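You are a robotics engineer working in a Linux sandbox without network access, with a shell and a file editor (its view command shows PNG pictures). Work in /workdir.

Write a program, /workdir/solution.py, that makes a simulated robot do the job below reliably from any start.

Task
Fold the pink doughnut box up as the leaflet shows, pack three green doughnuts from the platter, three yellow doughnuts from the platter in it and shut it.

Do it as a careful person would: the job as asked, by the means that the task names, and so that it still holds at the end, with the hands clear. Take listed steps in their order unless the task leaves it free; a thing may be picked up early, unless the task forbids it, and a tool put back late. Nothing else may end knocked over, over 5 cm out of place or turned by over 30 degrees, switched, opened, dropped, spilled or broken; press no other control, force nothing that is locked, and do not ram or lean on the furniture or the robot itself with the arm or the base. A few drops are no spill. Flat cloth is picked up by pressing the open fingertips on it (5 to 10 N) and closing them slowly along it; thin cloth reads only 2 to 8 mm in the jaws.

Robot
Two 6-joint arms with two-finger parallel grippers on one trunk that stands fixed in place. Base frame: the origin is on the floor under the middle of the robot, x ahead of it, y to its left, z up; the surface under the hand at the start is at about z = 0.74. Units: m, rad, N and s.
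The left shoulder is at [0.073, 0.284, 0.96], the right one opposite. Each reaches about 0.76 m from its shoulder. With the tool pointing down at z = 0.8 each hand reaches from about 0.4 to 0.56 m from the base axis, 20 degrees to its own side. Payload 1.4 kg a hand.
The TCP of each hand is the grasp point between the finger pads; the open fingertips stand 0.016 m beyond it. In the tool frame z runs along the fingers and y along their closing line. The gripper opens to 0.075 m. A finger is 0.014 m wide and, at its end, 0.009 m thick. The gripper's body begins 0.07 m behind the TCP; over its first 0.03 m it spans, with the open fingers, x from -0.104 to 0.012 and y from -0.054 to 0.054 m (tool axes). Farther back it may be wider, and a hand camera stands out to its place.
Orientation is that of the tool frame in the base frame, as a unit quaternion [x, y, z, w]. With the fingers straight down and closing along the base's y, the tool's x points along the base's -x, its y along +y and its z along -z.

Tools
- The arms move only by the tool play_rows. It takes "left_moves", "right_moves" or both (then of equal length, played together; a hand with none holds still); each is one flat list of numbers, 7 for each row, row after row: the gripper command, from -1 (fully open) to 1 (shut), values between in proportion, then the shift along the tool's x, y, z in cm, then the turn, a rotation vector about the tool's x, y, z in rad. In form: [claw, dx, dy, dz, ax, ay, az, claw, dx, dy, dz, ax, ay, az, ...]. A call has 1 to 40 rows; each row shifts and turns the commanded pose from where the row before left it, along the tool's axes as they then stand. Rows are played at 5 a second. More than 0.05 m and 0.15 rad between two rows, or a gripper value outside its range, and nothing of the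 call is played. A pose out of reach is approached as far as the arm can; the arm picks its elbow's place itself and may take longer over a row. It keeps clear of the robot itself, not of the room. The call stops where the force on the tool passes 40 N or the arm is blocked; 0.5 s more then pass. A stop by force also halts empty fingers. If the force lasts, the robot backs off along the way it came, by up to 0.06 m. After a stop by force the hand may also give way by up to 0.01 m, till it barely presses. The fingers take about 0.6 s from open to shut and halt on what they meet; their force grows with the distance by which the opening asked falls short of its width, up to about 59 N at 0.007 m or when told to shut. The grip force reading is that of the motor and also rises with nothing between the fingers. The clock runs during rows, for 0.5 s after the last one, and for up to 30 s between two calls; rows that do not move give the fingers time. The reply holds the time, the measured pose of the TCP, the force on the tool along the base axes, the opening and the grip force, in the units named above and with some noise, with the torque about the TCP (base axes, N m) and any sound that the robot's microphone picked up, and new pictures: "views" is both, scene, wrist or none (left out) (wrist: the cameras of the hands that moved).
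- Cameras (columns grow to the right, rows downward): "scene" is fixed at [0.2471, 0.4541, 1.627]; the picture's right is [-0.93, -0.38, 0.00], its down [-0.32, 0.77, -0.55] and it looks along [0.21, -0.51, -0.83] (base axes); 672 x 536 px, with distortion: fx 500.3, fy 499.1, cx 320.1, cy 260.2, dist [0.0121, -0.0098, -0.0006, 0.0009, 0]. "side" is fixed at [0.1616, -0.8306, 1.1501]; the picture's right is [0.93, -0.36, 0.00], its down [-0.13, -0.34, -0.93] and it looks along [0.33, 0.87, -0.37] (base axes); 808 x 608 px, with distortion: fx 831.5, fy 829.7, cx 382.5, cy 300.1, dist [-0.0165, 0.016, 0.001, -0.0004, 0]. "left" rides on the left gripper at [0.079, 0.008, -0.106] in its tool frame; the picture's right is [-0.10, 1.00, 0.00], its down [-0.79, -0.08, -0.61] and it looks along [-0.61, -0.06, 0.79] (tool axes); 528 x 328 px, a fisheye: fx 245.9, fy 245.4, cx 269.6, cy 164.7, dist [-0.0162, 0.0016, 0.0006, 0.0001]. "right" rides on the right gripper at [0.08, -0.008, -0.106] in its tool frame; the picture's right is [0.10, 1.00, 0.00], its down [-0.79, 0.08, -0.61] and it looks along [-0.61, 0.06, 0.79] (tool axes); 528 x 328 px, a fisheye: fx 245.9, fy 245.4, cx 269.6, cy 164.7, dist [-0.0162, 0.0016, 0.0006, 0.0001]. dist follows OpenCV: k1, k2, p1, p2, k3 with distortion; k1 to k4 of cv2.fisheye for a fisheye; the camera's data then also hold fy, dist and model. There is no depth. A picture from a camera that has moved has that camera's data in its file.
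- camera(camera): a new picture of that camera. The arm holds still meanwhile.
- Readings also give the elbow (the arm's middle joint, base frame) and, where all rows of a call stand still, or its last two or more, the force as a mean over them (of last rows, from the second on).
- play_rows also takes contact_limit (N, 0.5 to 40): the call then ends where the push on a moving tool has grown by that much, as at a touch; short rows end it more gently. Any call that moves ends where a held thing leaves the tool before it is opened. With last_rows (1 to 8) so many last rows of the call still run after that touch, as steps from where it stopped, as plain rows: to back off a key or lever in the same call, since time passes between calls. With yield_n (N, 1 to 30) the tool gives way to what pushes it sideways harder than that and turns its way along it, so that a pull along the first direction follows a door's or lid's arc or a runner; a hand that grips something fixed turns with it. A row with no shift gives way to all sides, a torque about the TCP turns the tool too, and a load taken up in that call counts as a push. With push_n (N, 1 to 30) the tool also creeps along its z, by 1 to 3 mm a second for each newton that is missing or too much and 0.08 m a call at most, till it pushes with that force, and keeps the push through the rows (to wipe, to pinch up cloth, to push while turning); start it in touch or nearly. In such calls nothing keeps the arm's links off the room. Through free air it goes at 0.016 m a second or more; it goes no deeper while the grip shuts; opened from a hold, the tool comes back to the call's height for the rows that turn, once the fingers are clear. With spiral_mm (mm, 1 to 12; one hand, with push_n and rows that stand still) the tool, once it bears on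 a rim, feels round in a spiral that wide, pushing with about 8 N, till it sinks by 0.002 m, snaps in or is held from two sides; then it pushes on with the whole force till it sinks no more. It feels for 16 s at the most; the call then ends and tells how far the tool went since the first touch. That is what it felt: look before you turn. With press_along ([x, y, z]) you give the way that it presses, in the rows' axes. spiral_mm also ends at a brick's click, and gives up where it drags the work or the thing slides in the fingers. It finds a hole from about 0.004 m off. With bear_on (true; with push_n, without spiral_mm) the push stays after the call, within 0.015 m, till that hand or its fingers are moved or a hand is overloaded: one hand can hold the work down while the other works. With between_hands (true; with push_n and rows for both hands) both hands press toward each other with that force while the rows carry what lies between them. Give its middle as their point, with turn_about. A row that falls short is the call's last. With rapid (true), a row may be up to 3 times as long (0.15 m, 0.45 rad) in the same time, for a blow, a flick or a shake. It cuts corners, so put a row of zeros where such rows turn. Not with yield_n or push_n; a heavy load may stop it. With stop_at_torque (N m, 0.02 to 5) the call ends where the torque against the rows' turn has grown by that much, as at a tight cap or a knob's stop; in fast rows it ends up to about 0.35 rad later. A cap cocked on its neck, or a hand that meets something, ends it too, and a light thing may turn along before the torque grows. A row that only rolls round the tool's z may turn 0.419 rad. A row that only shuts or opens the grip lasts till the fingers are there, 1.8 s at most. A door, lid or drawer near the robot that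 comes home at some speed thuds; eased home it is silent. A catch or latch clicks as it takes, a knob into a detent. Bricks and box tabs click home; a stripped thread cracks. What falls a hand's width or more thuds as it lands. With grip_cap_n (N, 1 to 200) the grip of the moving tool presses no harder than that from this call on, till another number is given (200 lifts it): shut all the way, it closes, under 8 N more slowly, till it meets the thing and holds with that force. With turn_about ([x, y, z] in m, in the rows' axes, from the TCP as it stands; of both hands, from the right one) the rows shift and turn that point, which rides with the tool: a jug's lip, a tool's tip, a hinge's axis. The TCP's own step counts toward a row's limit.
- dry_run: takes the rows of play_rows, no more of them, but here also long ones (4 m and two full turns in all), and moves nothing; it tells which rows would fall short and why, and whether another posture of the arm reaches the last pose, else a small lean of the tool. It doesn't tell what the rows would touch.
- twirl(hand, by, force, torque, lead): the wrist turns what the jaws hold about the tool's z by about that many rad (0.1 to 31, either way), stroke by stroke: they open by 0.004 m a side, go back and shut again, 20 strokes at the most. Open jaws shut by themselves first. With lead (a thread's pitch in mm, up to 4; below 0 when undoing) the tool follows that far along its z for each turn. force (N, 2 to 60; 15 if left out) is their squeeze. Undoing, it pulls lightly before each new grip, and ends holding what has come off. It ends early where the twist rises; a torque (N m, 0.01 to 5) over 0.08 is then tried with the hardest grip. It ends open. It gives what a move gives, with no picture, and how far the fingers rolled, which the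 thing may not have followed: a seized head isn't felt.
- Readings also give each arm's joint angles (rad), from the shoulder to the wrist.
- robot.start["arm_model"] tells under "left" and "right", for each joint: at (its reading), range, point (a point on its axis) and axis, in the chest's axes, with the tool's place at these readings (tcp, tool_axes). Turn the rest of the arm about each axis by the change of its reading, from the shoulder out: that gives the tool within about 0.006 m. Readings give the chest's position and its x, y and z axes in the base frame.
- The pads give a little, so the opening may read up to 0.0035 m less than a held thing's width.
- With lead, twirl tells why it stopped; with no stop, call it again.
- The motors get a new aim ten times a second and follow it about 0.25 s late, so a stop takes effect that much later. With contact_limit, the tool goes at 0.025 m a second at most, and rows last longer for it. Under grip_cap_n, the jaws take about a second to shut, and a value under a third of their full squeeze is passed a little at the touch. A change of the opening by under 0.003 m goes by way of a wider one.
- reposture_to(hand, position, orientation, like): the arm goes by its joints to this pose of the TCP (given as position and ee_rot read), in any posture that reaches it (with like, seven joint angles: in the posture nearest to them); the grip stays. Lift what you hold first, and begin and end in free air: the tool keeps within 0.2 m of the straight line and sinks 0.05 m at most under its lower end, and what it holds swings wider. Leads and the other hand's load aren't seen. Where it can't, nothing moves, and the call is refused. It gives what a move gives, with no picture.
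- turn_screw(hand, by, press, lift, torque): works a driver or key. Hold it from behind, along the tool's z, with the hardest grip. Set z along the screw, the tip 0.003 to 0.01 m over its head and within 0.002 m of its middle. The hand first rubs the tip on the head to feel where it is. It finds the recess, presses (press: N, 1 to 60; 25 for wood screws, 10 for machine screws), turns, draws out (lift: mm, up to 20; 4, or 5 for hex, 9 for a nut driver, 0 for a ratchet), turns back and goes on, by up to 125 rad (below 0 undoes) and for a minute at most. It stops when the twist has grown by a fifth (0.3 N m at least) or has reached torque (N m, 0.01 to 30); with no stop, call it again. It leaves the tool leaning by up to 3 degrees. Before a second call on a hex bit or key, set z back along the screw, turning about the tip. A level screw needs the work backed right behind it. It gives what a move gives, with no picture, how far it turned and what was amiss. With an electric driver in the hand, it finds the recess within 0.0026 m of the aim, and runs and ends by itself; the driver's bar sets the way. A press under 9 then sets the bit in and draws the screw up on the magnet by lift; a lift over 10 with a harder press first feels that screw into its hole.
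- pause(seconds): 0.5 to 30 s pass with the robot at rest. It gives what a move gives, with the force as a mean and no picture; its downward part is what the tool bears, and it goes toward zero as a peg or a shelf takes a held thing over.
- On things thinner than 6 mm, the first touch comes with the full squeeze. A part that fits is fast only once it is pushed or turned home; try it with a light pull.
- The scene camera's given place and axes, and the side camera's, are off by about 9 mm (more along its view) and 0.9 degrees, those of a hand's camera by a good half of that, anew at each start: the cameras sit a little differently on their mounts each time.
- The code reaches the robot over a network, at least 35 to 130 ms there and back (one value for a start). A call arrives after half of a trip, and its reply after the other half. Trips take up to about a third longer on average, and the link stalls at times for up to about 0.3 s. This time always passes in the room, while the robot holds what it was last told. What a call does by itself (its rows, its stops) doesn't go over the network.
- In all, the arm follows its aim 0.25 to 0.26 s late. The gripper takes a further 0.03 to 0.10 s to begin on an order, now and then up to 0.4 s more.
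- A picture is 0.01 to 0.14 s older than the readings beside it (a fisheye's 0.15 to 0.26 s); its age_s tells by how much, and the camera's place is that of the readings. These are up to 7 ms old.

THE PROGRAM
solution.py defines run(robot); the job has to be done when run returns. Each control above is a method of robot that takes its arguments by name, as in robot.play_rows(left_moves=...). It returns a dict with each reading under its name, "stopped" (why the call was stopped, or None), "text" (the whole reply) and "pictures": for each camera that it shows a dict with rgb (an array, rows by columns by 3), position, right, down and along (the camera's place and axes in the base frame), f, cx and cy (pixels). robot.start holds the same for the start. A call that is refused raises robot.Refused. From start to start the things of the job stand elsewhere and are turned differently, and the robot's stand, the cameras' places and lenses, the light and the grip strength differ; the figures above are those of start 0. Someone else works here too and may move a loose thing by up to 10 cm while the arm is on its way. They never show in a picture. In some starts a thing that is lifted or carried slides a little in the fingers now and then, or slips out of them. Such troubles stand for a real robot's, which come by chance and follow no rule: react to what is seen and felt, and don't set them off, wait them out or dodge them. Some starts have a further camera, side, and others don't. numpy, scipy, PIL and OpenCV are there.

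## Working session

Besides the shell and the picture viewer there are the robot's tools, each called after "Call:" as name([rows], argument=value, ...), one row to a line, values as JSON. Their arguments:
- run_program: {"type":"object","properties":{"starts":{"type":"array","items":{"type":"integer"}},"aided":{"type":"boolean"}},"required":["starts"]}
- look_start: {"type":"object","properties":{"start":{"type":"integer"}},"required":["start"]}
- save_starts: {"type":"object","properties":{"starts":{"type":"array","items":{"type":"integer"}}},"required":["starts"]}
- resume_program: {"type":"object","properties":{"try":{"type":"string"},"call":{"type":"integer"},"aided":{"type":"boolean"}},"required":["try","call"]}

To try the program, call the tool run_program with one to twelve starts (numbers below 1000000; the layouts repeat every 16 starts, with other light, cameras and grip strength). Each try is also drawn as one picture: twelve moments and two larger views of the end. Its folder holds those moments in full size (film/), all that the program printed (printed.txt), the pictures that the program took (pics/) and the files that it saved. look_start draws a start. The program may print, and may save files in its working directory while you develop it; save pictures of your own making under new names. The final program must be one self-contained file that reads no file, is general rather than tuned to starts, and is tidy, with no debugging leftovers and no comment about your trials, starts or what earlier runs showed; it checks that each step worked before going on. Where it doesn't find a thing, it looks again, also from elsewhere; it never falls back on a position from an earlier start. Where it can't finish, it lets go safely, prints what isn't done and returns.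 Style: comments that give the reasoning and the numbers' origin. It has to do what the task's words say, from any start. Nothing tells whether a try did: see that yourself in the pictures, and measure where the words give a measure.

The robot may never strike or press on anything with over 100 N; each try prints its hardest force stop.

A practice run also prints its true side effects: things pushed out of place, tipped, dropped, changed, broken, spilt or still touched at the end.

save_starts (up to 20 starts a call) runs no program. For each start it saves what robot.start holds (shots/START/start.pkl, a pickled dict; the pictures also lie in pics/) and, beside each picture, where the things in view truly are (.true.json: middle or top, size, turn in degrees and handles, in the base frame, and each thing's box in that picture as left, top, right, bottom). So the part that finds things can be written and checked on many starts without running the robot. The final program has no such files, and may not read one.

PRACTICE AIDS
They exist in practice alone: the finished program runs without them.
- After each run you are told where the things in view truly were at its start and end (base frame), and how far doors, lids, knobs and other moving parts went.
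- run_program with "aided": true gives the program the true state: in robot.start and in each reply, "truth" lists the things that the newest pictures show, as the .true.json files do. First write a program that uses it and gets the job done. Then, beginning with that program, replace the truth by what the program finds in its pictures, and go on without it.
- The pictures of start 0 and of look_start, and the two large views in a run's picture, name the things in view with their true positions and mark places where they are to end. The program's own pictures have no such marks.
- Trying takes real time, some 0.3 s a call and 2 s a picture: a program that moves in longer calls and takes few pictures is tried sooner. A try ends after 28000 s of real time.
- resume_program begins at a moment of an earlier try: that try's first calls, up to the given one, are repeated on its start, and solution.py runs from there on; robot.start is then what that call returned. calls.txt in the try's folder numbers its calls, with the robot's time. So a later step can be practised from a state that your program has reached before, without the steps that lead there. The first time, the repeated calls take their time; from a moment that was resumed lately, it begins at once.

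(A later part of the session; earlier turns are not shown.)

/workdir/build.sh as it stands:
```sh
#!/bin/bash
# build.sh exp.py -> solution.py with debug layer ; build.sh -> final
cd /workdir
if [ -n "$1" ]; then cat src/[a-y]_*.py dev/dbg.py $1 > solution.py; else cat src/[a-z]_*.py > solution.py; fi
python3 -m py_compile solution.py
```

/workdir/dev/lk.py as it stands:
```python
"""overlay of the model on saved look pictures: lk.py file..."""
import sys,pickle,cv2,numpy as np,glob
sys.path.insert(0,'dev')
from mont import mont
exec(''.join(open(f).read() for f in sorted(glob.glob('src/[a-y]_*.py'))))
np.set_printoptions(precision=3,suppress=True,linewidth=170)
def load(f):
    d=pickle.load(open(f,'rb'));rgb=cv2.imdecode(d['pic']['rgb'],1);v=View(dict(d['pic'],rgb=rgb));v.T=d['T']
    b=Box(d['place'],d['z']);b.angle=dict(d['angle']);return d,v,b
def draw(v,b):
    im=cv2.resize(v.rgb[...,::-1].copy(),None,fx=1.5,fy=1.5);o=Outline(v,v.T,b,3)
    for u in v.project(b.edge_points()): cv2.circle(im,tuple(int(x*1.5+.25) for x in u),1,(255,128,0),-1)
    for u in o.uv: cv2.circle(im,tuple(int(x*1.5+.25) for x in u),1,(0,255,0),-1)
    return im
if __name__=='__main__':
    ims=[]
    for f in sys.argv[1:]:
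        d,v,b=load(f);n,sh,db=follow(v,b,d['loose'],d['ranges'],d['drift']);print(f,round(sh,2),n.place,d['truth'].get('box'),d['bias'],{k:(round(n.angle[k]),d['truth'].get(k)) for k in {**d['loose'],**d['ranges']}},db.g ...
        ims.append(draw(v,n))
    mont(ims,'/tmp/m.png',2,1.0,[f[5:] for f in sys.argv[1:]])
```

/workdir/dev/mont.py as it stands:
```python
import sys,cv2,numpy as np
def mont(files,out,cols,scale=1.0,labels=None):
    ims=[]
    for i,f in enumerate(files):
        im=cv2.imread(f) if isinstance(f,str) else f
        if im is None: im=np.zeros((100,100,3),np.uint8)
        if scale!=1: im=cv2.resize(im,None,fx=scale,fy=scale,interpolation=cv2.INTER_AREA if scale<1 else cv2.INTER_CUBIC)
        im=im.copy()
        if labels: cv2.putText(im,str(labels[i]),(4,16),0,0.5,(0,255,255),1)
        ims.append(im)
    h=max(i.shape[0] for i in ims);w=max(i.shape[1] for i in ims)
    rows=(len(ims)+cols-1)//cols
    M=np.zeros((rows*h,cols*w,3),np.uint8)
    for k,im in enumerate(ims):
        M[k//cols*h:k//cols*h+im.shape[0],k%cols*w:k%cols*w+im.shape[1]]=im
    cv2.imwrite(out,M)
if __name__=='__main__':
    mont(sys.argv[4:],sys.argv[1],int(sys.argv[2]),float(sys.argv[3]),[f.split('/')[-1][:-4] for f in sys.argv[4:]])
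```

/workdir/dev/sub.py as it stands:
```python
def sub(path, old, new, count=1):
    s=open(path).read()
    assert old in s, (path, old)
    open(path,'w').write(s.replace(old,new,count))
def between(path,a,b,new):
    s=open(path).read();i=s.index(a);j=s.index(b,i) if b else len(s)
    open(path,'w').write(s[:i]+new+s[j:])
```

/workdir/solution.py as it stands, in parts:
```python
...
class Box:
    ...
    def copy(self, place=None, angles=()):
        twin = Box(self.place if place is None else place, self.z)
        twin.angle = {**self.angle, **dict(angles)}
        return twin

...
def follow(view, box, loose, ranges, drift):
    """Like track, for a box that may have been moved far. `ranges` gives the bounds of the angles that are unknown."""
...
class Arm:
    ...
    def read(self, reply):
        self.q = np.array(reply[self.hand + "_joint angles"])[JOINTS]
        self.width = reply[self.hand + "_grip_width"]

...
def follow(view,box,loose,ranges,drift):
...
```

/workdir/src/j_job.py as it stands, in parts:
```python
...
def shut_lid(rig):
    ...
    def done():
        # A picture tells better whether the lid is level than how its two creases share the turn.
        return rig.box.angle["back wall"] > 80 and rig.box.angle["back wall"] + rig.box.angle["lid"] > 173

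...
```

```bash
cd /workdir; cat src/a_geom.py; sed -n 150,299p src/c_view.py
```

```text
"""Fold the pink doughnut box, pack three green and three yellow doughnuts in it and shut it.

The arms are soft and their readings are off by centimetres, so the program first calibrates them on the flat blank.
From then on it keeps a model of the box (its place and the angle of each crease), plans every stroke on that model,
fits the model to a hand camera's picture before and after the stroke, and repeats what has not worked.
Lengths are in metres, forces in newtons, and angles in degrees unless they belong to joints or poses.
"""
import re
from contextlib import suppress

import cv2
import numpy as np
from scipy.ndimage import map_coordinates
from scipy.spatial.transform import Rotation

TABLE = 0.74  # height of the table top, as given; refined when the arms are calibrated
UP = np.array([0.0, 0.0, 1.0])


class Failed(Exception):
    """A step could not be done; the text says which."""


    """Things are not as a stroke was planned for, so it has to be planned anew."""


def until(done, attempt, tries, what):
    """Call attempt(number of the try) till done() holds."""
    for k in range(tries):
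        if done():
            return
        with suppress(Again):
            attempt(k)
    if not done():
        raise Failed(what)


# ----------------------------------------------------------------------------- geometry

def sin(degrees):
    return np.sin(np.radians(degrees))


def cos(degrees):
    return np.cos(np.radians(degrees))


def rot(v):
    return cv2.Rodrigues(np.asarray(v, float))[0]


def rotvec(R):
    return cv2.Rodrigues(np.ascontiguousarray(R))[0].ravel()


def pose(p=(0, 0, 0), R=np.eye(3)):
    T = np.eye(4)
    T[:3, :3], T[:3, 3] = R, p
    return T


def inv(T):
    return pose(-T[:3, :3].T @ T[:3, 3], T[:3, :3].T)


def nudge(x):
    """Pose from a shift and a rotation vector."""
    return pose(x[:3], rot(x[3:6]))


def on_table(x, y, yaw, z=0.0):
    return pose((x, y, z), rot((0, 0, yaw)))


def apply(T, P):
    return np.asarray(P, float) @ T[:3, :3].T + T[:3, 3]


def unit(v):
    return v / (np.linalg.norm(v, axis=-1, keepdims=True) + 1e-12)


def turn_about(point, axis, angle):
    R = rot(np.asarray(axis) * angle)
    return pose(point - R @ point, R)


def blend(A, B, t):
    R = A[:3, :3] @ rot(t * rotvec(A[:3, :3].T @ B[:3, :3]))
    return pose(A[:3, 3] + t * (B[:3, 3] - A[:3, 3]), R)


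def gap(A, B):
    """How far apart two poses are; a radian counts as the 0.1 m by which it moves the hand's body."""
    return np.linalg.norm(A[:3, 3] - B[:3, 3]) + 0.1 * np.linalg.norm(rotvec(A[:3, :3].T @ B[:3, :3]))


def hand_down(yaw=0.0, lean=0.0, towards=0.0):
    """Fingers down, turned by yaw, then pointing `lean` off the vertical to the heading `towards` (degrees).
    At yaw 0 the hand camera looks along +x and the jaws close along y."""
    yaw, lean, towards = np.radians([yaw, lean, towards])
    return rot(lean * np.array([np.sin(towards), -np.cos(towards), 0])) @ rot((0, 0, yaw)) @ np.diag([-1.0, 1, -1])


def placed(p, R, point=(0, 0, 0.015)):
    """Tool pose that puts `point` of the tool (by default the fingertips' middle) at p."""
    return pose(np.asarray(p, float) - R @ np.asarray(point, float), R)


def jacobian(f, x, step=1e-5):
    r = f(x)
    return r, np.array([(f(x + step * e) - r) / step for e in np.eye(len(x))]).T


        keep &= (uv > 4).all(1) & (uv < np.array(view.rgb.shape[1::-1]) - 5).all(1)
        uv, normal, tangent = uv[keep], normal[keep], tangent[keep]
        local, names = np.r_[local + face * UP * 0.4 * CARD, local - face * UP * 0.4 * CARD][keep], np.r_[names, names][keep]

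        steps = np.arange(-reach - 3, reach + 3.01, 0.5)
        lines = uv[:, None] + normal[:, None] * steps[None, :, None] + np.multiply.outer([-2, 0, 2], tangent)[:, :, None]
        pink, light = view.sample(view.pink, lines, np.nan).mean(0), view.sample(view.bare, lines).mean(0)
        drop = np.nan_to_num(pink[:, :-6] - pink[:, 6:])
        drop[np.minimum(light[:, :-6], light[:, 6:]) < view.dark] = 0
        k, i = np.clip(drop.argmax(1), 1, drop.shape[1] - 2), np.arange(len(uv))
        a, b, c = drop[i, k - 1], drop[i, k], drop[i, k + 1]
        offset = steps[k + 3] + 0.5 * np.clip(0.5 * (a - c) / np.minimum(a - 2 * b + c, -1e-6), -1, 1)
        found = (b > 0.035) & (light[i, np.minimum(k + 9, len(steps) - 1)] > view.dark)
        self.expected = int((light[:, len(steps) // 2 - 6:len(steps) // 2 + 7].min(1) > view.dark).sum())
        self.view, self.normal = view, normal[found]
        self.uv = (uv + normal * offset[:, None])[found]
        self.local, self.names = local[found], names[found]
        self.groups = {name: self.names == name for name in set(self.names)}

    def misfit(self, T, frames):
        """Pixels by which each stretch of the model lies off the edge found."""
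        world = np.empty_like(self.local)
        for name, members in self.groups.items():
            world[members] = apply(frames[name], self.local[members])
        return ((self.view.project(world, T) - self.uv) * self.normal).sum(1)


def locate_camera(view, box):
    """Camera pose that lays the box's outline on the picture, its covariance, and the share of the outline met."""
    T, frames = view.T, box.frames()
    for reach in (30, 20, 12, 8, 5, 3, 3):
        outline = Outline(view, T, box, reach)
        if len(outline.uv) < 25:
            return T, None, 0.0
        for _ in range(3):
            r, J = jacobian(lambda x: outline.misfit(T @ nudge(x), frames), np.zeros(6))
            w = 1 / (1 + (r / (0.15 * reach)) ** 2)
            normal = J.T @ (J * w[:, None])
            T = T @ nudge(-np.linalg.solve(normal + np.diag([1e4] * 3 + [1e3] * 3) * reach / 3, J.T @ (w * r)))
    # Neighbouring edge points err together, hence a whole pixel of doubt for each.
    return T, np.linalg.inv(normal + 1e-3 * np.eye(6)), (np.abs(r) < 1).sum() / max(outline.expected, 1)


def track(view, box, free, drift, reaches):
    """Fit the box's place (doubt: `drift` metres) and the creases in `free` (name: doubt in degrees) to the picture.
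    Returns the new box, the share of its outline that was met (less a fine for mismatch), and the doubt left in each free angle."""
    # A calibrated hand camera is good to about a millimetre and 0.2 degrees.
    spread = np.r_[drift, drift, 5 * drift, [0.001] * 3, [0.003] * 3, list(free.values())]
    x = np.zeros(len(spread))

    def state(x):
        change = x * spread
        trial = box.copy(box.place + change[:3], {name: box.angle[name] + d for name, d in zip(free, change[9:])})
        return view.T @ nudge(change[3:9]), trial

    def misfit(x):
        T, trial = state(x)
        return outline.misfit(T, trial.frames())

    for reach in reaches:
        outline = Outline(view, *state(x), reach)
        if len(outline.uv) < 20:
            return box, 0.0, dict(free)
        for _ in range(2):
            r, J = jacobian(misfit, x, 1e-3)
            w = 1 / (1 + (r / (0.2 * reach)) ** 2) / (0.4 * reach) ** 2
            normal = J.T @ (J * w[:, None]) + np.eye(len(x))
            x = x - np.linalg.solve(normal, J.T @ (w * r) + x)
    doubt = np.sqrt(np.diag(np.linalg.inv(normal))) * spread
    share = (np.abs(misfit(x)) < 1.2).sum() / max(outline.expected, len(outline.uv), 40)
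    return state(x)[1], share - 3 * mismatch(view, state(x)[1]), dict(zip(free, doubt[9:]))


def gauge(view, box, name, low, high):
    """The angle of one crease at which most of the outline is met; of equals, the one nearest to the expected."""
    def score(angle):
        trial = box.copy(angles={name: angle})
        outline = Outline(view, view.T, trial, 4)
        met = (np.abs(outline.misfit(view.T, trial.frames())) < 3).sum()
        return met - 0.4 * outline.expected - 200 * mismatch(view, trial) - 0.02 * abs(angle - box.angle[name])

    return max(np.arange(low, high + 1, 2.5), key=score)


def follow(view, box, loose, ranges, drift):
    """Like track, for a box that may have been moved far. `ranges` gives the bounds of the angles that are unknown."""
    def fit(trial, reaches):
        # A wide search also meets wrong edges, so it may move the box but not bend it.
        trial = track(view, trial, {}, drift, reaches)[0]
        for name, bounds in ranges.items():
            trial = trial.copy(angles={name: gauge(view, trial, name, *bounds)})
        return track(view, trial, {**loose, **dict.fromkeys(ranges, 8)}, drift, (7, 5, 4, 3))

    found = max(fit(box, (6,)), fit(box, (20, 12, 7)), key=lambda found: found[1])
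    if found[1] < 0.7:
        place, _ = search_box(view, box, box.place[2] + np.radians(np.arange(-48, 49, 4)))
        other = fit(box.copy(place), (12, 7))
        if other[1] > found[1] + 0.08:
            found = other
    return found


# ----------------------------------------------------------------------------- doughnuts
# They are 56 mm across and 23 mm high with a 14 mm hole, so their middle lies about 15 mm over the table,
# on the platter as in the box. The icing is seen some 5 mm above that.

RING, TUBE, MIDDLE = 0.0165, 0.0115, 0.015


class Doughnut:
    def __init__(self, colour, place):
        self.colour, self.place = colour, place

    def clearance(self, P):
        d = P - self.place
        return np.hypot(np.hypot(d[..., 0], d[..., 1]) - RING, d[..., 2]) - TUBE


def find_doughnuts(view, z):
    """The rings of green or yellow icing that a hand camera looks down on, if their middles are at the height z."""
    cell, eye = 0.0015, view.T[:3, 3]
    reach = min(0.36, 1.5 * (eye[2] - z))  # farther out, the rings hide each other
    span = np.arange(-reach, reach, cell)
    ground = np.stack([*np.meshgrid(eye[0] + span, eye[1] + span, indexing="ij"), np.full((len(span),) * 2, z + 0.005)], -1)
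    uv = view.project(ground).astype(np.float32)
    rgb = cv2.remap(view.smooth, uv[..., 0], uv[..., 1], cv2.INTER_LINEAR)
    lit = rgb.mean(2) > 0.8 * view.dark
    burnt = rgb[..., 0] > 246  # in a bright picture the red of the yellow icing is cut off
    # Shares of red, green and blue, with the grey of the table as white.
    shares = view.smooth[view.light > view.dark][::7]
    shares = shares / shares.sum(1, keepdims=True)
    rgb = rgb / np.median(shares[np.ptp(shares, axis=1) < np.percentile(np.ptp(shares, axis=1), 20) + 0.03], axis=0)
    r, g, b = np.moveaxis(rgb / (rgb.sum(2, keepdims=True) + 1e-6), -1, 0)
    radius = cell * np.hypot(*np.mgrid[-26:27, -26:27])
    ring, rim = (radius > 0.009) & (radius < 0.0265), (radius > 0.029) & (radius < 0.036)
    template = np.float32(ring / ring.sum() - 0.8 * rim / rim.sum())
    # A ring on blue or purple is a print on something else.
    disc = np.float32(radius < 0.039)
    printed = cv2.filter2D(np.float32((b > g + 0.1) & (b > r)), -1, disc / disc.sum()) > 0.12
    found = []
    for colour, icing in (("green", (g - r > 0.045) & ~burnt & (g - b > 0.1)),
                          ("yellow", ((g - r < 0.03) & (g - b > 0.14)) | (burnt & (g - b > 0.1)))):
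        score = cv2.filter2D(np.float32(icing & lit), -1, template) * ~printed
        while score.max() > 0.62:
            i, j = np.unravel_index(score.argmax(), score.shape)
            near = np.linalg.norm(ground - ground[i, j], axis=-1) < 0.04
            top = np.maximum(score - 0.9 * score[i, j], 0) * near
            found.append(Doughnut(colour, np.r_[np.tensordot(top, ground, 2)[:2] / top.sum(), z]))
            score[near] = 0
    return found
```

```bash
cd /workdir; cat src/d_arm.py src/e_room.py
```

```text
# ----------------------------------------------------------------------------- the arms

JOINTS = [0, 1, 3, 4, 5, 6]  # the third reading is a dummy
# N m per rad of lag, and the lag (rad) that dry friction leaves, both measured by pressing on the table.
STIFFNESS = np.array([80.0, 80, 80, 10, 10, 10])
FRICTION = np.array([0.004, 0.013, 0.011, 0.008, 0.007, 0.006])
OPEN = 0.075
BODY = np.array([(x, y, -0.07) for x in (-0.104, 0.012) for y in (-0.054, 0.054)])  # the gripper body's corners, as given
# What calibration may find, as typical value and spread: 6 zero offsets of the joints (rad),
# their give under load (rad per N m), and shift and turn of the camera on its mount.
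TYPICAL = np.r_[np.zeros(6), 0, 0.0015, 0.0005, 0.005, 0.005, 0, np.zeros(6)]
SPREAD = np.r_[[0.04] * 6, 1e-5, 0.0006, 0.0006, 0.003, 0.003, 1e-5, [0.004] * 3, [0.006] * 3]


def hand_points(width):
    """Points of the fingers and the camera in the tool's frame, as measured on pictures of the other hand.
    A finger's outer flank flares by 22 degrees; its edge on the camera's side is straight, the other runs out in a fin."""
    points = [(x, y, -0.09) for x in (0.06, 0.1) for y in (-0.025, 0.025)]
    for s in np.arange(0, 0.072, 0.004):
        thick, fin = np.clip(0.002 + 0.4 * s, 0.009, 0.026), -np.interp(s, (0, 0.046, 0.071), (0.007, 0.04, 0.1))
        section = ((0.007, 0), (0.007, thick), (-0.007, thick), (fin, 0.009), (fin, 0), (fin / 2, 0))
        points += [(x, side * (width / 2 + y), 0.016 - s) for x, y in section for side in (-1, 1)]
    return np.array(points)


class Step:
    """A pose for the tool, with the opening to ask for and a force (N) to exert at a point, in the world's axes."""

    def __init__(self, T, width=None, force=(0, 0, 0), point=None):
        self.T, self.width = T, width
        force = np.asarray(force, float)
        lever = np.zeros(3) if point is None else point - T[:3, 3]
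        self.wrench = np.r_[force, np.cross(lever, force)]

    def moved(self, M):
        step = Step(M @ self.T, self.width)
        step.wrench = (self.wrench.reshape(2, 3) @ M[:3, :3].T).ravel()
        return step


class Arm:
    def __init__(self, hand, start):
        self.hand = hand
        model, chest = start["arm_model"][hand], np.array(start["chest position"])
        self.zero, self.range = np.array(model["at"])[JOINTS], np.array(model["range"])[JOINTS]
        self.points, self.axes = np.array(model["point"])[JOINTS] + chest, unit(np.array(model["axis"])[JOINTS])
        U, _, V = np.linalg.svd(np.array(model["tool_axes"]).T)
        self.home = pose(np.array(model["tcp"]) + chest, U @ V)
        self.mount = inv(self.home) @ View(start["pictures"][hand]).T
        self.fitted = TYPICAL.copy()
        self.asked, self.adrift = OPEN, False
        self.read(start)
        self.restart()

    def read(self, reply):
        self.q = np.array(reply[self.hand + "_joint angles"])[JOINTS]
        self.width = reply[self.hand + "_grip_width"]

    def restart(self):
        """After a stop the robot commands the pose that the arm has."""
        self.aim, self.command = self.q.copy(), self.q.copy()
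        self.lead, self.wrench = np.zeros(6), np.zeros(6)

    def chain(self, q):
        """Tool pose, and a point and the axis of each joint, as the motors reckon them."""
        T, points, axes = np.eye(4), np.empty((6, 3)), np.empty((6, 3))
        for i in range(6):
            points[i], axes[i] = T[:3, :3] @ self.points[i] + T[:3, 3], T[:3, :3] @ self.axes[i]
            T = T @ turn_about(self.points[i], self.axes[i], q[i] - self.zero[i])
        return T @ self.home, points, axes

    def torques(self, q, wrench):
        T, points, axes = self.chain(q)
        return np.cross(axes, T[:3, 3] - points) @ wrench[:3] + axes @ wrench[3:]

    def weight(self, q):
        """Gravity's torque on the joints, from rough masses of the links (kg)."""
        T, P, A = self.chain(q)
        centres = np.array([(P[1] + P[2]) / 2, (P[2] + P[3]) / 2, (P[3] + P[4]) / 2, P[5], P[5] + 0.05 * T[:3, 2]])
        masses = np.triu(np.ones((6, 5)), -1) * [1.2, 1.0, 0.45, 0.4, 0.7]
        moments = masses @ centres - masses.sum(1)[:, None] * P
        return -9.81 * (moments[:, 1] * A[:, 0] - moments[:, 0] * A[:, 1])

    def error(self, q, wrench=np.zeros(6), fitted=None):
        """What the joints' true angles differ by from their readings."""
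        fitted = self.fitted if fitted is None else fitted
        return fitted[:6] + fitted[6:12] * (self.weight(q) - self.torques(q, wrench))

    def pose(self, q=None):
        """Where the tool truly is now, or would be at the readings q."""
        q = self.q if q is None else q
        return self.chain(q + self.error(q, self.wrench))[0]

    def camera(self, q):
        return self.pose(q) @ self.mount @ nudge(self.fitted[12:])

    def solve(self, T, q=None, wrench=np.zeros(6)):
        """Readings at which the tool truly has the pose T, and the miss (m) left by the joints' limits."""
        q = self.guess(T) if q is None else q
        low, high = self.range[:, 0] + 0.02, self.range[:, 1] - 0.02
        for i in range(25):
            if i < 3 or i % 4 == 0:
                error = self.error(q, wrench)
            now, points, axes = self.chain(q + error)
            miss = np.r_[T[:3, 3] - now[:3, 3], 0.2 * rotvec(T[:3, :3] @ now[:3, :3].T)]
            if np.linalg.norm(miss) < 5e-5:
                break
            J = np.r_[np.cross(axes, now[:3, 3] - points).T, 0.2 * axes.T]
            change = np.linalg.solve(J.T @ J + 1e-4 * np.eye(6), J.T @ miss)
            J[:, ((q <= low) & (change < 0)) | ((q >= high) & (change > 0))] = 0
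            change = np.linalg.solve(J.T @ J + 1e-4 * np.eye(6), J.T @ miss)
            q = np.clip(q + change * min(1, 0.4 / (np.abs(change).max() + 1e-9)), low, high)
        return q, np.linalg.norm(miss)

    def margin(self, steps):
        """The least room (rad) that the joints have left along the steps; below -0.005 if a pose is out of reach.
        The robot keeps the gripper's body out of x < 0.172, so coming near that counts as little room too."""
        q, least = None, 0.25
        for step in steps:
            q, miss = self.solve(step.T, q, step.wrench)
            command = q + self.torques(q, step.wrench) / STIFFNESS
            room = min((command - self.range[:, 0]).min(), (self.range[:, 1] - command).min())
            clear = apply(self.chain(command)[0], BODY)[:, 0].min() - 0.172
            least = min(least, room if miss < 0.0005 else -miss, max(20 * clear, 0.1 * clear))
        return least

    def choose(self, options, plan):
        """The option whose steps, plan(option), suit the arm best (the first of equals), and its margin."""
        margins = [self.margin(plan(option)) for option in options]
        return options[int(np.argmax(margins))], max(margins)

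    def guess(self, T):
        """An elbow-up posture that faces the pose, to start the solver from."""
        heading = np.arctan2(*(T[:3, 3] - 0.15 * T[:3, 2] - self.points[0])[1::-1])
        q = np.array([-heading, 0.7, 1.2, 1.1, np.pi / 2, 0.0])
        level = self.chain(q)[0]
        q[5] = np.clip(np.arctan2(level[:3, 1] @ T[:3, 0], level[:3, 0] @ T[:3, 0]) * (self.axes[5] @ self.home[:3, 2]),
                       *self.range[5])
        return q

    def row(self, q, wrench):
        """The row that leads the joints to q. They are springs with friction, so the command runs ahead."""
        self.lead = np.clip(self.lead + 3 * (q - self.aim), -FRICTION, FRICTION)
        command = q + self.lead + self.torques(q, wrench) / STIFFNESS
        command = np.clip(command, self.range[:, 0] + 0.004, self.range[:, 1] - 0.004)
        rows, before = [], self.chain(self.command)[0]
        after = self.chain(command)[0]
        change = inv(before) @ after
        count = int(max(np.linalg.norm(change[:3, 3]) / 0.049, np.linalg.norm(rotvec(change[:3, :3])) / 0.148)) + 1
        for k in range(count):
            change = inv(blend(before, after, k / count)) @ blend(before, after, (k + 1) / count)
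            rows.append([1 - 2 * self.asked / OPEN, *(100 * change[:3, 3]), *rotvec(change[:3, :3])])
        self.aim, self.command, self.wrench = q, command, wrench
        return rows

    def rows_to(self, q):
        """Rows for a move through free air, straight in the joints, so that none meets its limit."""
        begin, A, B = self.aim, self.chain(self.aim)[0], self.chain(q)[0]
        count = int(max(np.linalg.norm(A[:3, 3] - B[:3, 3]) / 0.035, np.linalg.norm(rotvec(A[:3, :3].T @ B[:3, :3])) / 0.12,
                        np.abs(q - begin).max() / 0.14)) + 1
        return [r for k in range(count) for r in self.row(begin + (q - begin) * (k + 1) / count, np.zeros(6))]

    def rows_along(self, steps, pace):
        """Rows through the steps in straight lines, `pace` metres a row."""
        rows, A = [], self.pose(self.aim)
        for step in steps:
            before = self.wrench
            count = int(max(np.linalg.norm(step.T[:3, 3] - A[:3, 3]) / pace, np.linalg.norm(step.wrench - before) / 5,
                            np.linalg.norm(rotvec(A[:3, :3].T @ step.T[:3, :3])) / 0.12)) + 1
            # The opening changes in one go, since a change under 3 mm would loosen the jaws on the way.
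            if step.width is not None:
                self.asked = float(np.clip(step.width, 0, OPEN))
            for k in range(1, count + 1):
                wrench = before + (step.wrench - before) * k / count
                rows += self.row(self.solve(blend(A, step.T, k / count), self.aim, wrench)[0], wrench)
            A = step.T
        return rows

    def holds_card(self):
        """Shut on the card, the jaws read 2 to 3 mm; shut on nothing, 0.1."""
        return 0.0008 < self.width < 0.007

    def holds_doughnut(self):
        return self.asked == 0 and self.width > 0.04

    def tips(self):
        return apply(self.pose(), (0, 0, 0.015))


# ----------------------------------------------------------------------------- the table

# Half the platter's length and width, and the same between the middles of the doughnuts on it, measured on pictures.
RIM, ROWS = np.array([0.122, 0.082]), np.array([0.078, 0.039])


class Room:
    """The free part of the table: from its edge at x = front to the leaflet at x = back, left of the platter."""

    def __init__(self, views, box):
        cell = 0.004
        xs, ys = np.arange(0.1, 0.85, cell), np.arange(0.08, 0.62, cell)
        ground = np.stack([*np.meshgrid(xs, ys, indexing="ij"), np.full((len(xs), len(ys)), box.z)], -1)
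        seen, brink, marked = np.zeros((3, len(xs), len(ys)))
        for view in views:
            clear = np.zeros(view.light.shape, np.uint8)
            cv2.circle(clear, tuple(view.centre.astype(int).tolist()), int(view.focal[0]), 1, -1)
            hand = view.project(hand_points(view.width + 0.01)[4:], view.arm.mount)
            hand = np.r_[hand, hand + (0, len(clear)), hand - (0, 12)]
            cv2.fillConvexPoly(clear, cv2.convexHull(hand.astype(np.int32)), 0)
            uv = view.project(ground)
            valid = view.sample(cv2.erode(clear, np.ones((9, 9), np.uint8)).astype(float), uv) > 0.99
            # Print and rims are sharp; shadows and the table's grain are not.
            contrast = np.abs(view.light / (cv2.GaussianBlur(view.light, (0, 0), 3) + 1) - 1)
            seen += valid
            # At the table's edge the dark floor gives way to the top, at the same x in every picture.
            light = view.sample(view.light, uv)
            brink[1:-1] += valid[2:] & valid[:-2] & (light[2:] > 1.5 * light[:-2]) & (light[:-2] < 1.5 * view.dark)
            marked += valid * view.sample(cv2.blur(np.float32(contrast > 0.08), (5, 5)), uv)
        bare = box.clearance(ground) > 0.012
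        taken = (cv2.blur(marked * bare / np.maximum(seen, 1), (3, 9)) > 0.06) & (xs[:, None] > box.place[0] + 0.1)
        backs = [xs[column].min() for column in taken.T if column.any()]
        votes = brink.sum(1) * (xs < box.place[0] - 0.1)
        # The robot's stand has edges too, but nearer ones.
        self.front = float(xs[votes > 0.6 * votes.max()].max()) if votes.max() > 40 else None
        self.back = float(np.percentile(backs + [xs[-1]] * (len(ys) - len(backs)), 8))
        self.platter = None

    def add_platter(self, doughnuts):
        """The platter lies evenly round its two rows of three."""
        places = np.array([d.place[:2] for d in doughnuts])
        along = np.linalg.svd(places - places.mean(0))[2][0]
        self.platter = on_table(*places.mean(0), np.arctan2(along[1], along[0]))

    def inside_rim(self, P):
        """How far points lie inside the platter's rim; below 0 outside it."""
        return (RIM - np.abs(apply(inv(self.platter), P)[..., :2])).min(-1)

    def platter_y(self, half=RIM):
        """How far towards the box the platter reaches, or a rectangle of those half sides on it."""
        return self.platter[1, 3] + np.abs(self.platter[1, :2]) @ half
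```

```bash
cd /workdir; cat runs/095_start1008/printed.txt; tail -3 runs/095_start1008/calls.txt; grep -l "held thing left" runs/09[6-9]*/log.txt runs/10*/log.txt | wc -l; for f in runs/09[3-9]*/log.txt runs/10*/log.txt; do sed -n '/DONE 7/,/DONE 8/p' $f | grep -H --label=$f "TXT\|t[0-9]\+ \|t[0-9]\+$" | grep -v DONE | cut -c1-170 | head -4; done
```

```text
Stopped: a stroke is out of reach. Not done: packing the doughnuts, shutting the lid.
285 1112.0 s play_rows
286 1114.9 s play_rows
287 1117.3 s play_rows
46
runs/094_start258/log.txt:  TXT 273 right hand out of reach, approached as far as the arm can: row 1 (row 1: the arm would meet the robot's body; short by 0.005 m and 0.0
runs/094_start263/log.txt:  TXT 235 stopped in row 9 (left hand): the held thing left the tool; the c
runs/094_start266/log.txt:  TXT 245 right hand out of reach, approached as far as the arm can: row 16 (row 16: the arm can't take that pose from this posture; short by 0.
runs/096_start1008/log.txt:  TXT 245 stopped in row 6 (right hand): the held thing left the tool; the 
runs/097_start308/log.txt:  TXT 294 stopped in row 2 (right hand): the force on the tool passed its l
runs/099_start322/log.txt:  TXT 297 right hand out of reach, approached as far as the arm can: row 3 (row 3: the arm would meet the robot's body; short by 0.012 m and 0.0
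runs/100_start332/log.txt:  TXT 259 stopped in row 4 (right hand): the held thing left the tool; the 
runs/101_start354/log.txt:  TXT 239 stopped in row 3 (right hand): the held thing left the tool; the 
```

```bash
cd /workdir; sed -n '/DONE 7/,/DONE 8/p' runs/101_start354/log.txt | cut -c1-200 | head -14; echo; sed -n '/DONE 7/,/DONE 8/p' runs/096_start1008/log.txt | cut -c1-200 | head -24; echo; sed -n '/DONE 7/,/DONE 8/p' runs/097_start308/log.txt | cut -c1-200 | head -34; diff dev/src_v1/i_pack.py src/i_pack.py
```

```text
DONE 7 fold_back call 217 t892 cpu160
  218 carry  at[338,87,-7] fbe=86
    nuts 224 6 in true
    nuts 233 6 in g[63,35] true g[62,31,14]
  222 pack_one  at[339,91,-1]
    nuts 234 6 in g[63,35] true g[62,31,14]
  TXT 239 stopped in row 3 (right hand): the held thing left the tool; the 
    look 241 0.74 nw95/87
    nuts 243 5 in g[63,35] true g[62,31,14]
  233 pack_one  at[340,93,7] bw=38
    nuts 244 6 in g[63,35] true g[62,31,14]
    nuts 245 6 in g[63,35] true g[62,31,14]
    nuts 254 6 in g[-68,34] g[63,35] true g[62,31,14] g[-68,33,14]
  244 pack_one  at[340,94,9]

DONE 7 fold_back call 231 t920 cpu126
  232 carry  at[418,94,-5] fbe=86
    nuts 238 6 in true
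  TXT 245 stopped in row 6 (right hand): the held thing left the tool; the 
    245 pack_one r[73,47,33] e[0,0,0] F[0,0,0] w26.7 box[12,5,54] bw=40
    nuts 247 6 in g[82,45] true g[68,29,14]
  236 pack_one  at[416,97,6]
    nuts 249 6 in g[82,45] true g[68,29,14]
    look 254 0.64 nbe74/86
    nuts 258 6 in y[-59,34] g[82,45] true g[68,30,14] y[-54,23,14]
  247 pack_one  at[431,105,57]
    nuts 259 6 in y[-59,34] g[82,45] true g[68,30,14] y[-54,23,14]
    look 264 0.58
    nuts 268 6 in y[65,-26] y[-50,25] g[82,45] true g[67,30,14] y[-55,22,14] y[57,-34,14]
  258 pack_one  at[422,113,19] bw=37
    nuts 269 6 in y[65,-26] y[-50,25] g[82,45] true g[67,30,14] y[-55,22,14] y[57,-34,14]
    look 274 0.52 nbe74/85
    nuts 278 6 in g[-65,-29] y[58,-29] y[-56,28] g[82,45] true g[68,29,14] g[-63,-36,14] y[-54,22,14] y[58,-34,14]
  268 pack_one  at[431,111,25]
    nuts 279 6 in g[-65,-29] y[58,-29] y[-56,28] g[82,45] true g[68,29,14] g[-63,-36,14] y[-54,22,14] y[58,-34,14]
    look 284 0.58 nbe73/84
    nuts 288 6 in g[10,39] g[74,34] y[58,-30] y[-47,31] g[-65,-29] true g[69,29,14] g[-63,-37,14] g[5,32,14] y[-54,22,14] y[58,-35,14]
  278 pack_one  at[427,112,26] ns=89
    nuts 289 6 in g[10,39] g[74,34] y[58,-30] y[-47,31] g[-65,-29] true g[69,29,14] g[-63,-37,14] g[5,32,14] y[-54,22,14] y[58,-35,14]

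DONE 7 fold_back call 259 t983 cpu139
  260 carry  at[349,77,2] fbe=86 bw=40
    nuts 266 6 in true
    nuts 275 6 in g[63,34] true g[63,29,14]
  264 pack_one  at[349,79,7]
    nuts 276 6 in g[63,34] true g[63,29,14]
    nuts 285 6 in g[-70,32] g[63,34] true g[62,29,14] g[-71,32,14]
  275 pack_one  at[348,79,10]
    nuts 286 6 in g[-70,32] g[63,34] true g[62,29,14] g[-71,32,14]
    look 291 0.52 off[4,-4,28]
  TXT 294 stopped in row 2 (right hand): the force on the tool passed its l
    294 pack_one r[68,-34,30] e[0,0,0] F[0,0,0] w58.1 box[-1,2,-45]
    nuts 295 6 in g[65,-34] g[66,28] g[-70,32] true g[62,30,14] g[-71,32,14] g[64,-30,14]
  285 pack_one  at[353,76,30]
    nuts 297 6 in g[65,-34] g[66,28] g[-70,32] true g[62,30,14] g[-71,32,14] g[64,-30,14]
    nuts 306 6 in g[64,-27] g[-72,37] y[-65,-27] g[66,28] true g[62,30,14] g[-70,31,14] g[65,-30,14] y[-61,-30,14]
  295 pack_one  at[351,78,-6]
    nuts 307 6 in g[64,-27] g[-72,37] y[-65,-27] g[66,28] true g[62,30,14] g[-70,31,14] g[65,-30,14] y[-61,-30,14]
    nuts 316 6 in g[65,31] g[66,-30] g[-69,33] y[-2,38] y[-61,-29] true g[63,30,14] g[-70,31,14] g[65,-30,14] y[-61,-30,14] y[-4,36,14]
  306 pack_one  at[346,78,-10]
    nuts 317 6 in g[65,31] g[66,-30] g[-69,33] y[-2,38] y[-61,-29] true g[63,30,14] g[-70,31,14] g[65,-30,14] y[-61,-30,14] y[-4,36,14]
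    nuts 326 6 in g[-73,36] g[63,35] g[64,-26] y[1,-27] y[-63,-27] y[-7,38] true g[64,29,14] g[-71,31,14] g[64,-30,14] y[-62,-30,14] y[-5,36,14] y[3,-30,14]
  316 pack_one  at[347,79,-25]
DONE 8 pack call 326 t1174 cpu160
81c81,83
<     # The hand must lean alike at both ends, or the doughnut would be set down askew.
---
>     # The colours go in as they are listed, and of each the doughnut that is hardest for the right arm to reach goes first.
>     due = next((colour for colour, count in lacking.items() if count > 0), None)
>     loose.sort(key=lambda d: (d.colour != due, -np.linalg.norm(d.place - rig.right.points[0])))
83a86
>         # The hand must lean alike at both ends, or the doughnut would be set down askew.
86c89
<             for d in sorted(loose, key=lambda d: -np.linalg.norm(d.place - arm.points[0])) if there else ():
---
>             for d in loose if there else ():
89c92,93
<                     plans.append((min(here[0], there[0], 0.004) - pitch * 1e-5, arm, d, slot, pitch, here[1]))
---
>                     worth = min(here[0], there[0], 0.004) - pitch * 1e-5 - 0.007 * (d.colour != due)
>                     plans.append((worth, arm, d, slot, pitch, here[1]))
93c97
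<         if plans and max(plan[0] for plan in plans) > -0.008:
---
>         if plans and max(plan[0] for plan in plans) > -0.012:
150c154
<         if gap(rig.box.T, on_table(*station, rig.box.z)) > (0.05 if packed(rig) else 0.025):
---
>         if gap(rig.box.T, on_table(*station, rig.box.z)) > (0.05 if packed(rig) else 0.015):
152c156
<             carry(rig, station, 0.02)
---
>             carry(rig, station)
```

View /workdir/runs/095_start1008/film.png

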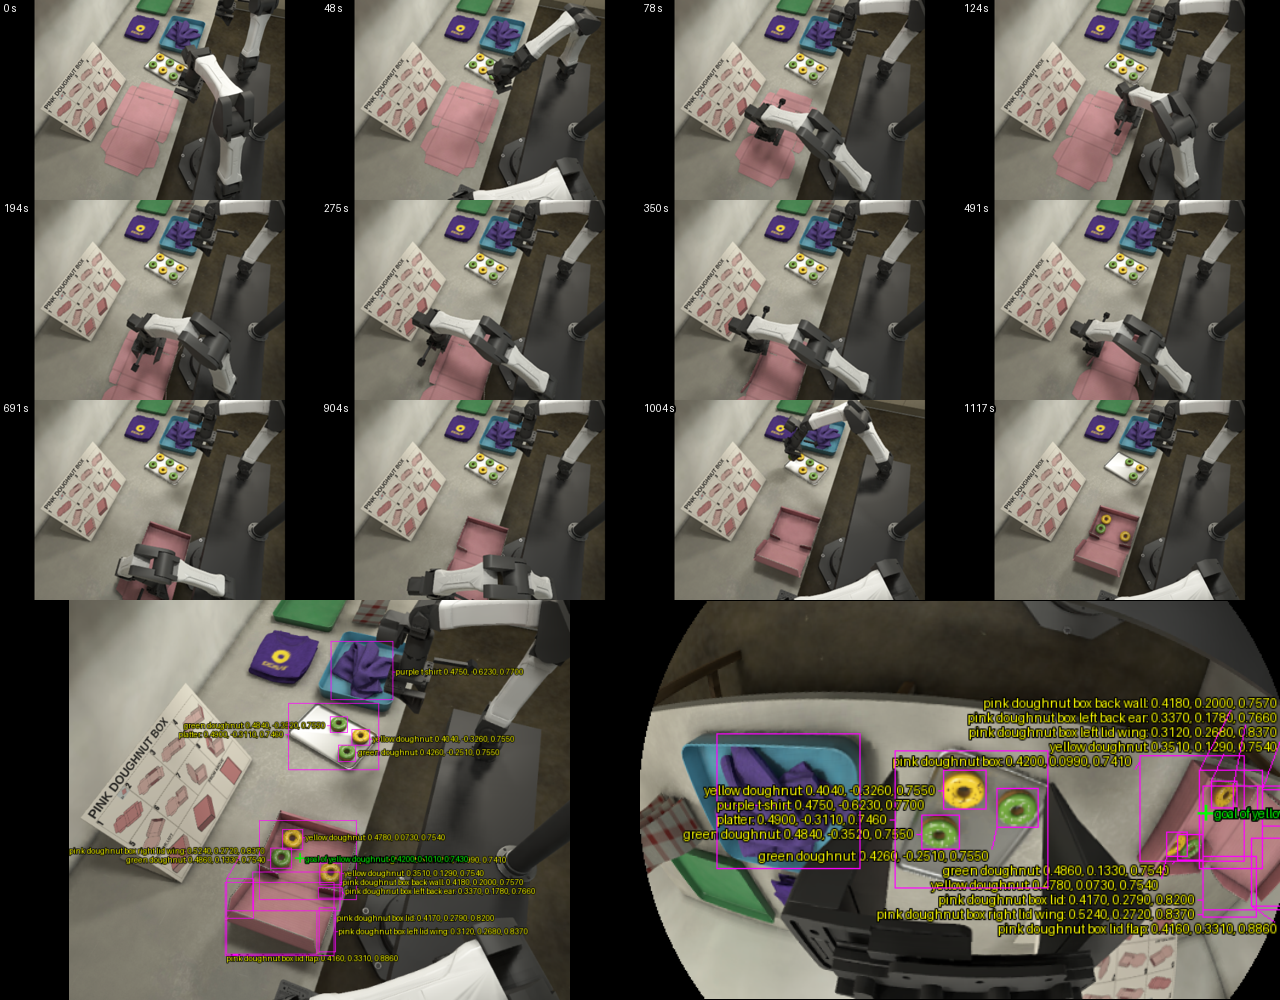

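```bash
cd /workdir; cat > /tmp/fin.py <<'E'
import sys,glob
sys.argv=['x']
exec(open('dev/lk.py').read().split("if __name__")[0])
for d in sorted(glob.glob('runs/101_*')):
    f=sorted(glob.glob(d+'/look*.pkl'))[-1];dd,v,b=load(f)
    b=b.copy(angles={'back wall':90,'lid':90});loose=dict(dd['loose']);loose['back wall']=4;loose['lid']=4
    n,sh,db=follow(v,b,loose,dd['ranges'],dd['drift'])
    print(d[5:],round(sh,2),round(n.angle['back wall'],1),round(n.angle['lid'],1),round(n.angle['back wall']+n.angle['lid'],1),round(db['lid'],1))
E
python3 /tmp/fin.py; ./build.sh; python3 -m pyflakes solution.py 2>&1 | head; grep -n -i "start [0-9]\|trial run\|debug\|pickle\|open(" solution.py | head; wc solution.py
```

```text
101_start345 0.82 83.8 93.7 177.5 1.0
101_start346 0.83 83.8 93.7 177.5 1.0
101_start347 0.81 82.3 95.1 177.4 1.0
101_start348 0.83 83.9 93.5 177.4 1.0
101_start349 0.77 82.8 94.7 177.5 1.0
101_start350 0.88 82.9 94.5 177.4 1.0
101_start351 0.83 84.1 93.4 177.5 1.0
101_start352 0.87 83.6 94.0 177.7 1.0
101_start353 0.85 82.6 94.8 177.4 1.0
101_start354 0.84 83.4 93.9 177.4 1.0
101_start355 0.85 85.1 92.5 177.6 1.0
101_start360 0.81 91.5 86.3 177.7 0.9
python3.13: No module named pyflakes
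  1986  13734 101867 solution.py
```

```bash
cd /workdir; python3 - <<'E'
import sys
sys.path.insert(0,'dev')
from sub import *
sub('src/j_job.py','rig.box.angle["back wall"] > 80 and','rig.box.angle["back wall"] > 76 and')
E
./build.sh; rm -rf dev/src_v3; cp -r src dev/src_v3; cp solution.py dev/final_v3.py; tail -16 solution.py
```

```text
         ("rolling the front wall over the ears", roll_front), ("turning the back ears in", fold_back_ears),
         ("creasing the lid's wings and flap", crease_lid), ("raising the back wall", fold_back),
         ("packing the doughnuts", pack), ("shutting the lid", shut_lid))


def run(robot):
    rig = Rig(robot)
    for k, (_, step) in enumerate(STEPS):
        try:
            carry_out(rig, step)
        except Exception as trouble:  # whatever it is, the hands must not stay on the box
            print(f"Stopped: {trouble}. Not done: {', '.join(name for name, _ in STEPS[k:])}.")
            break
    else:
        print("The box is folded, holds three green and three yellow doughnuts, and is shut.")
    hands_off(rig)
```

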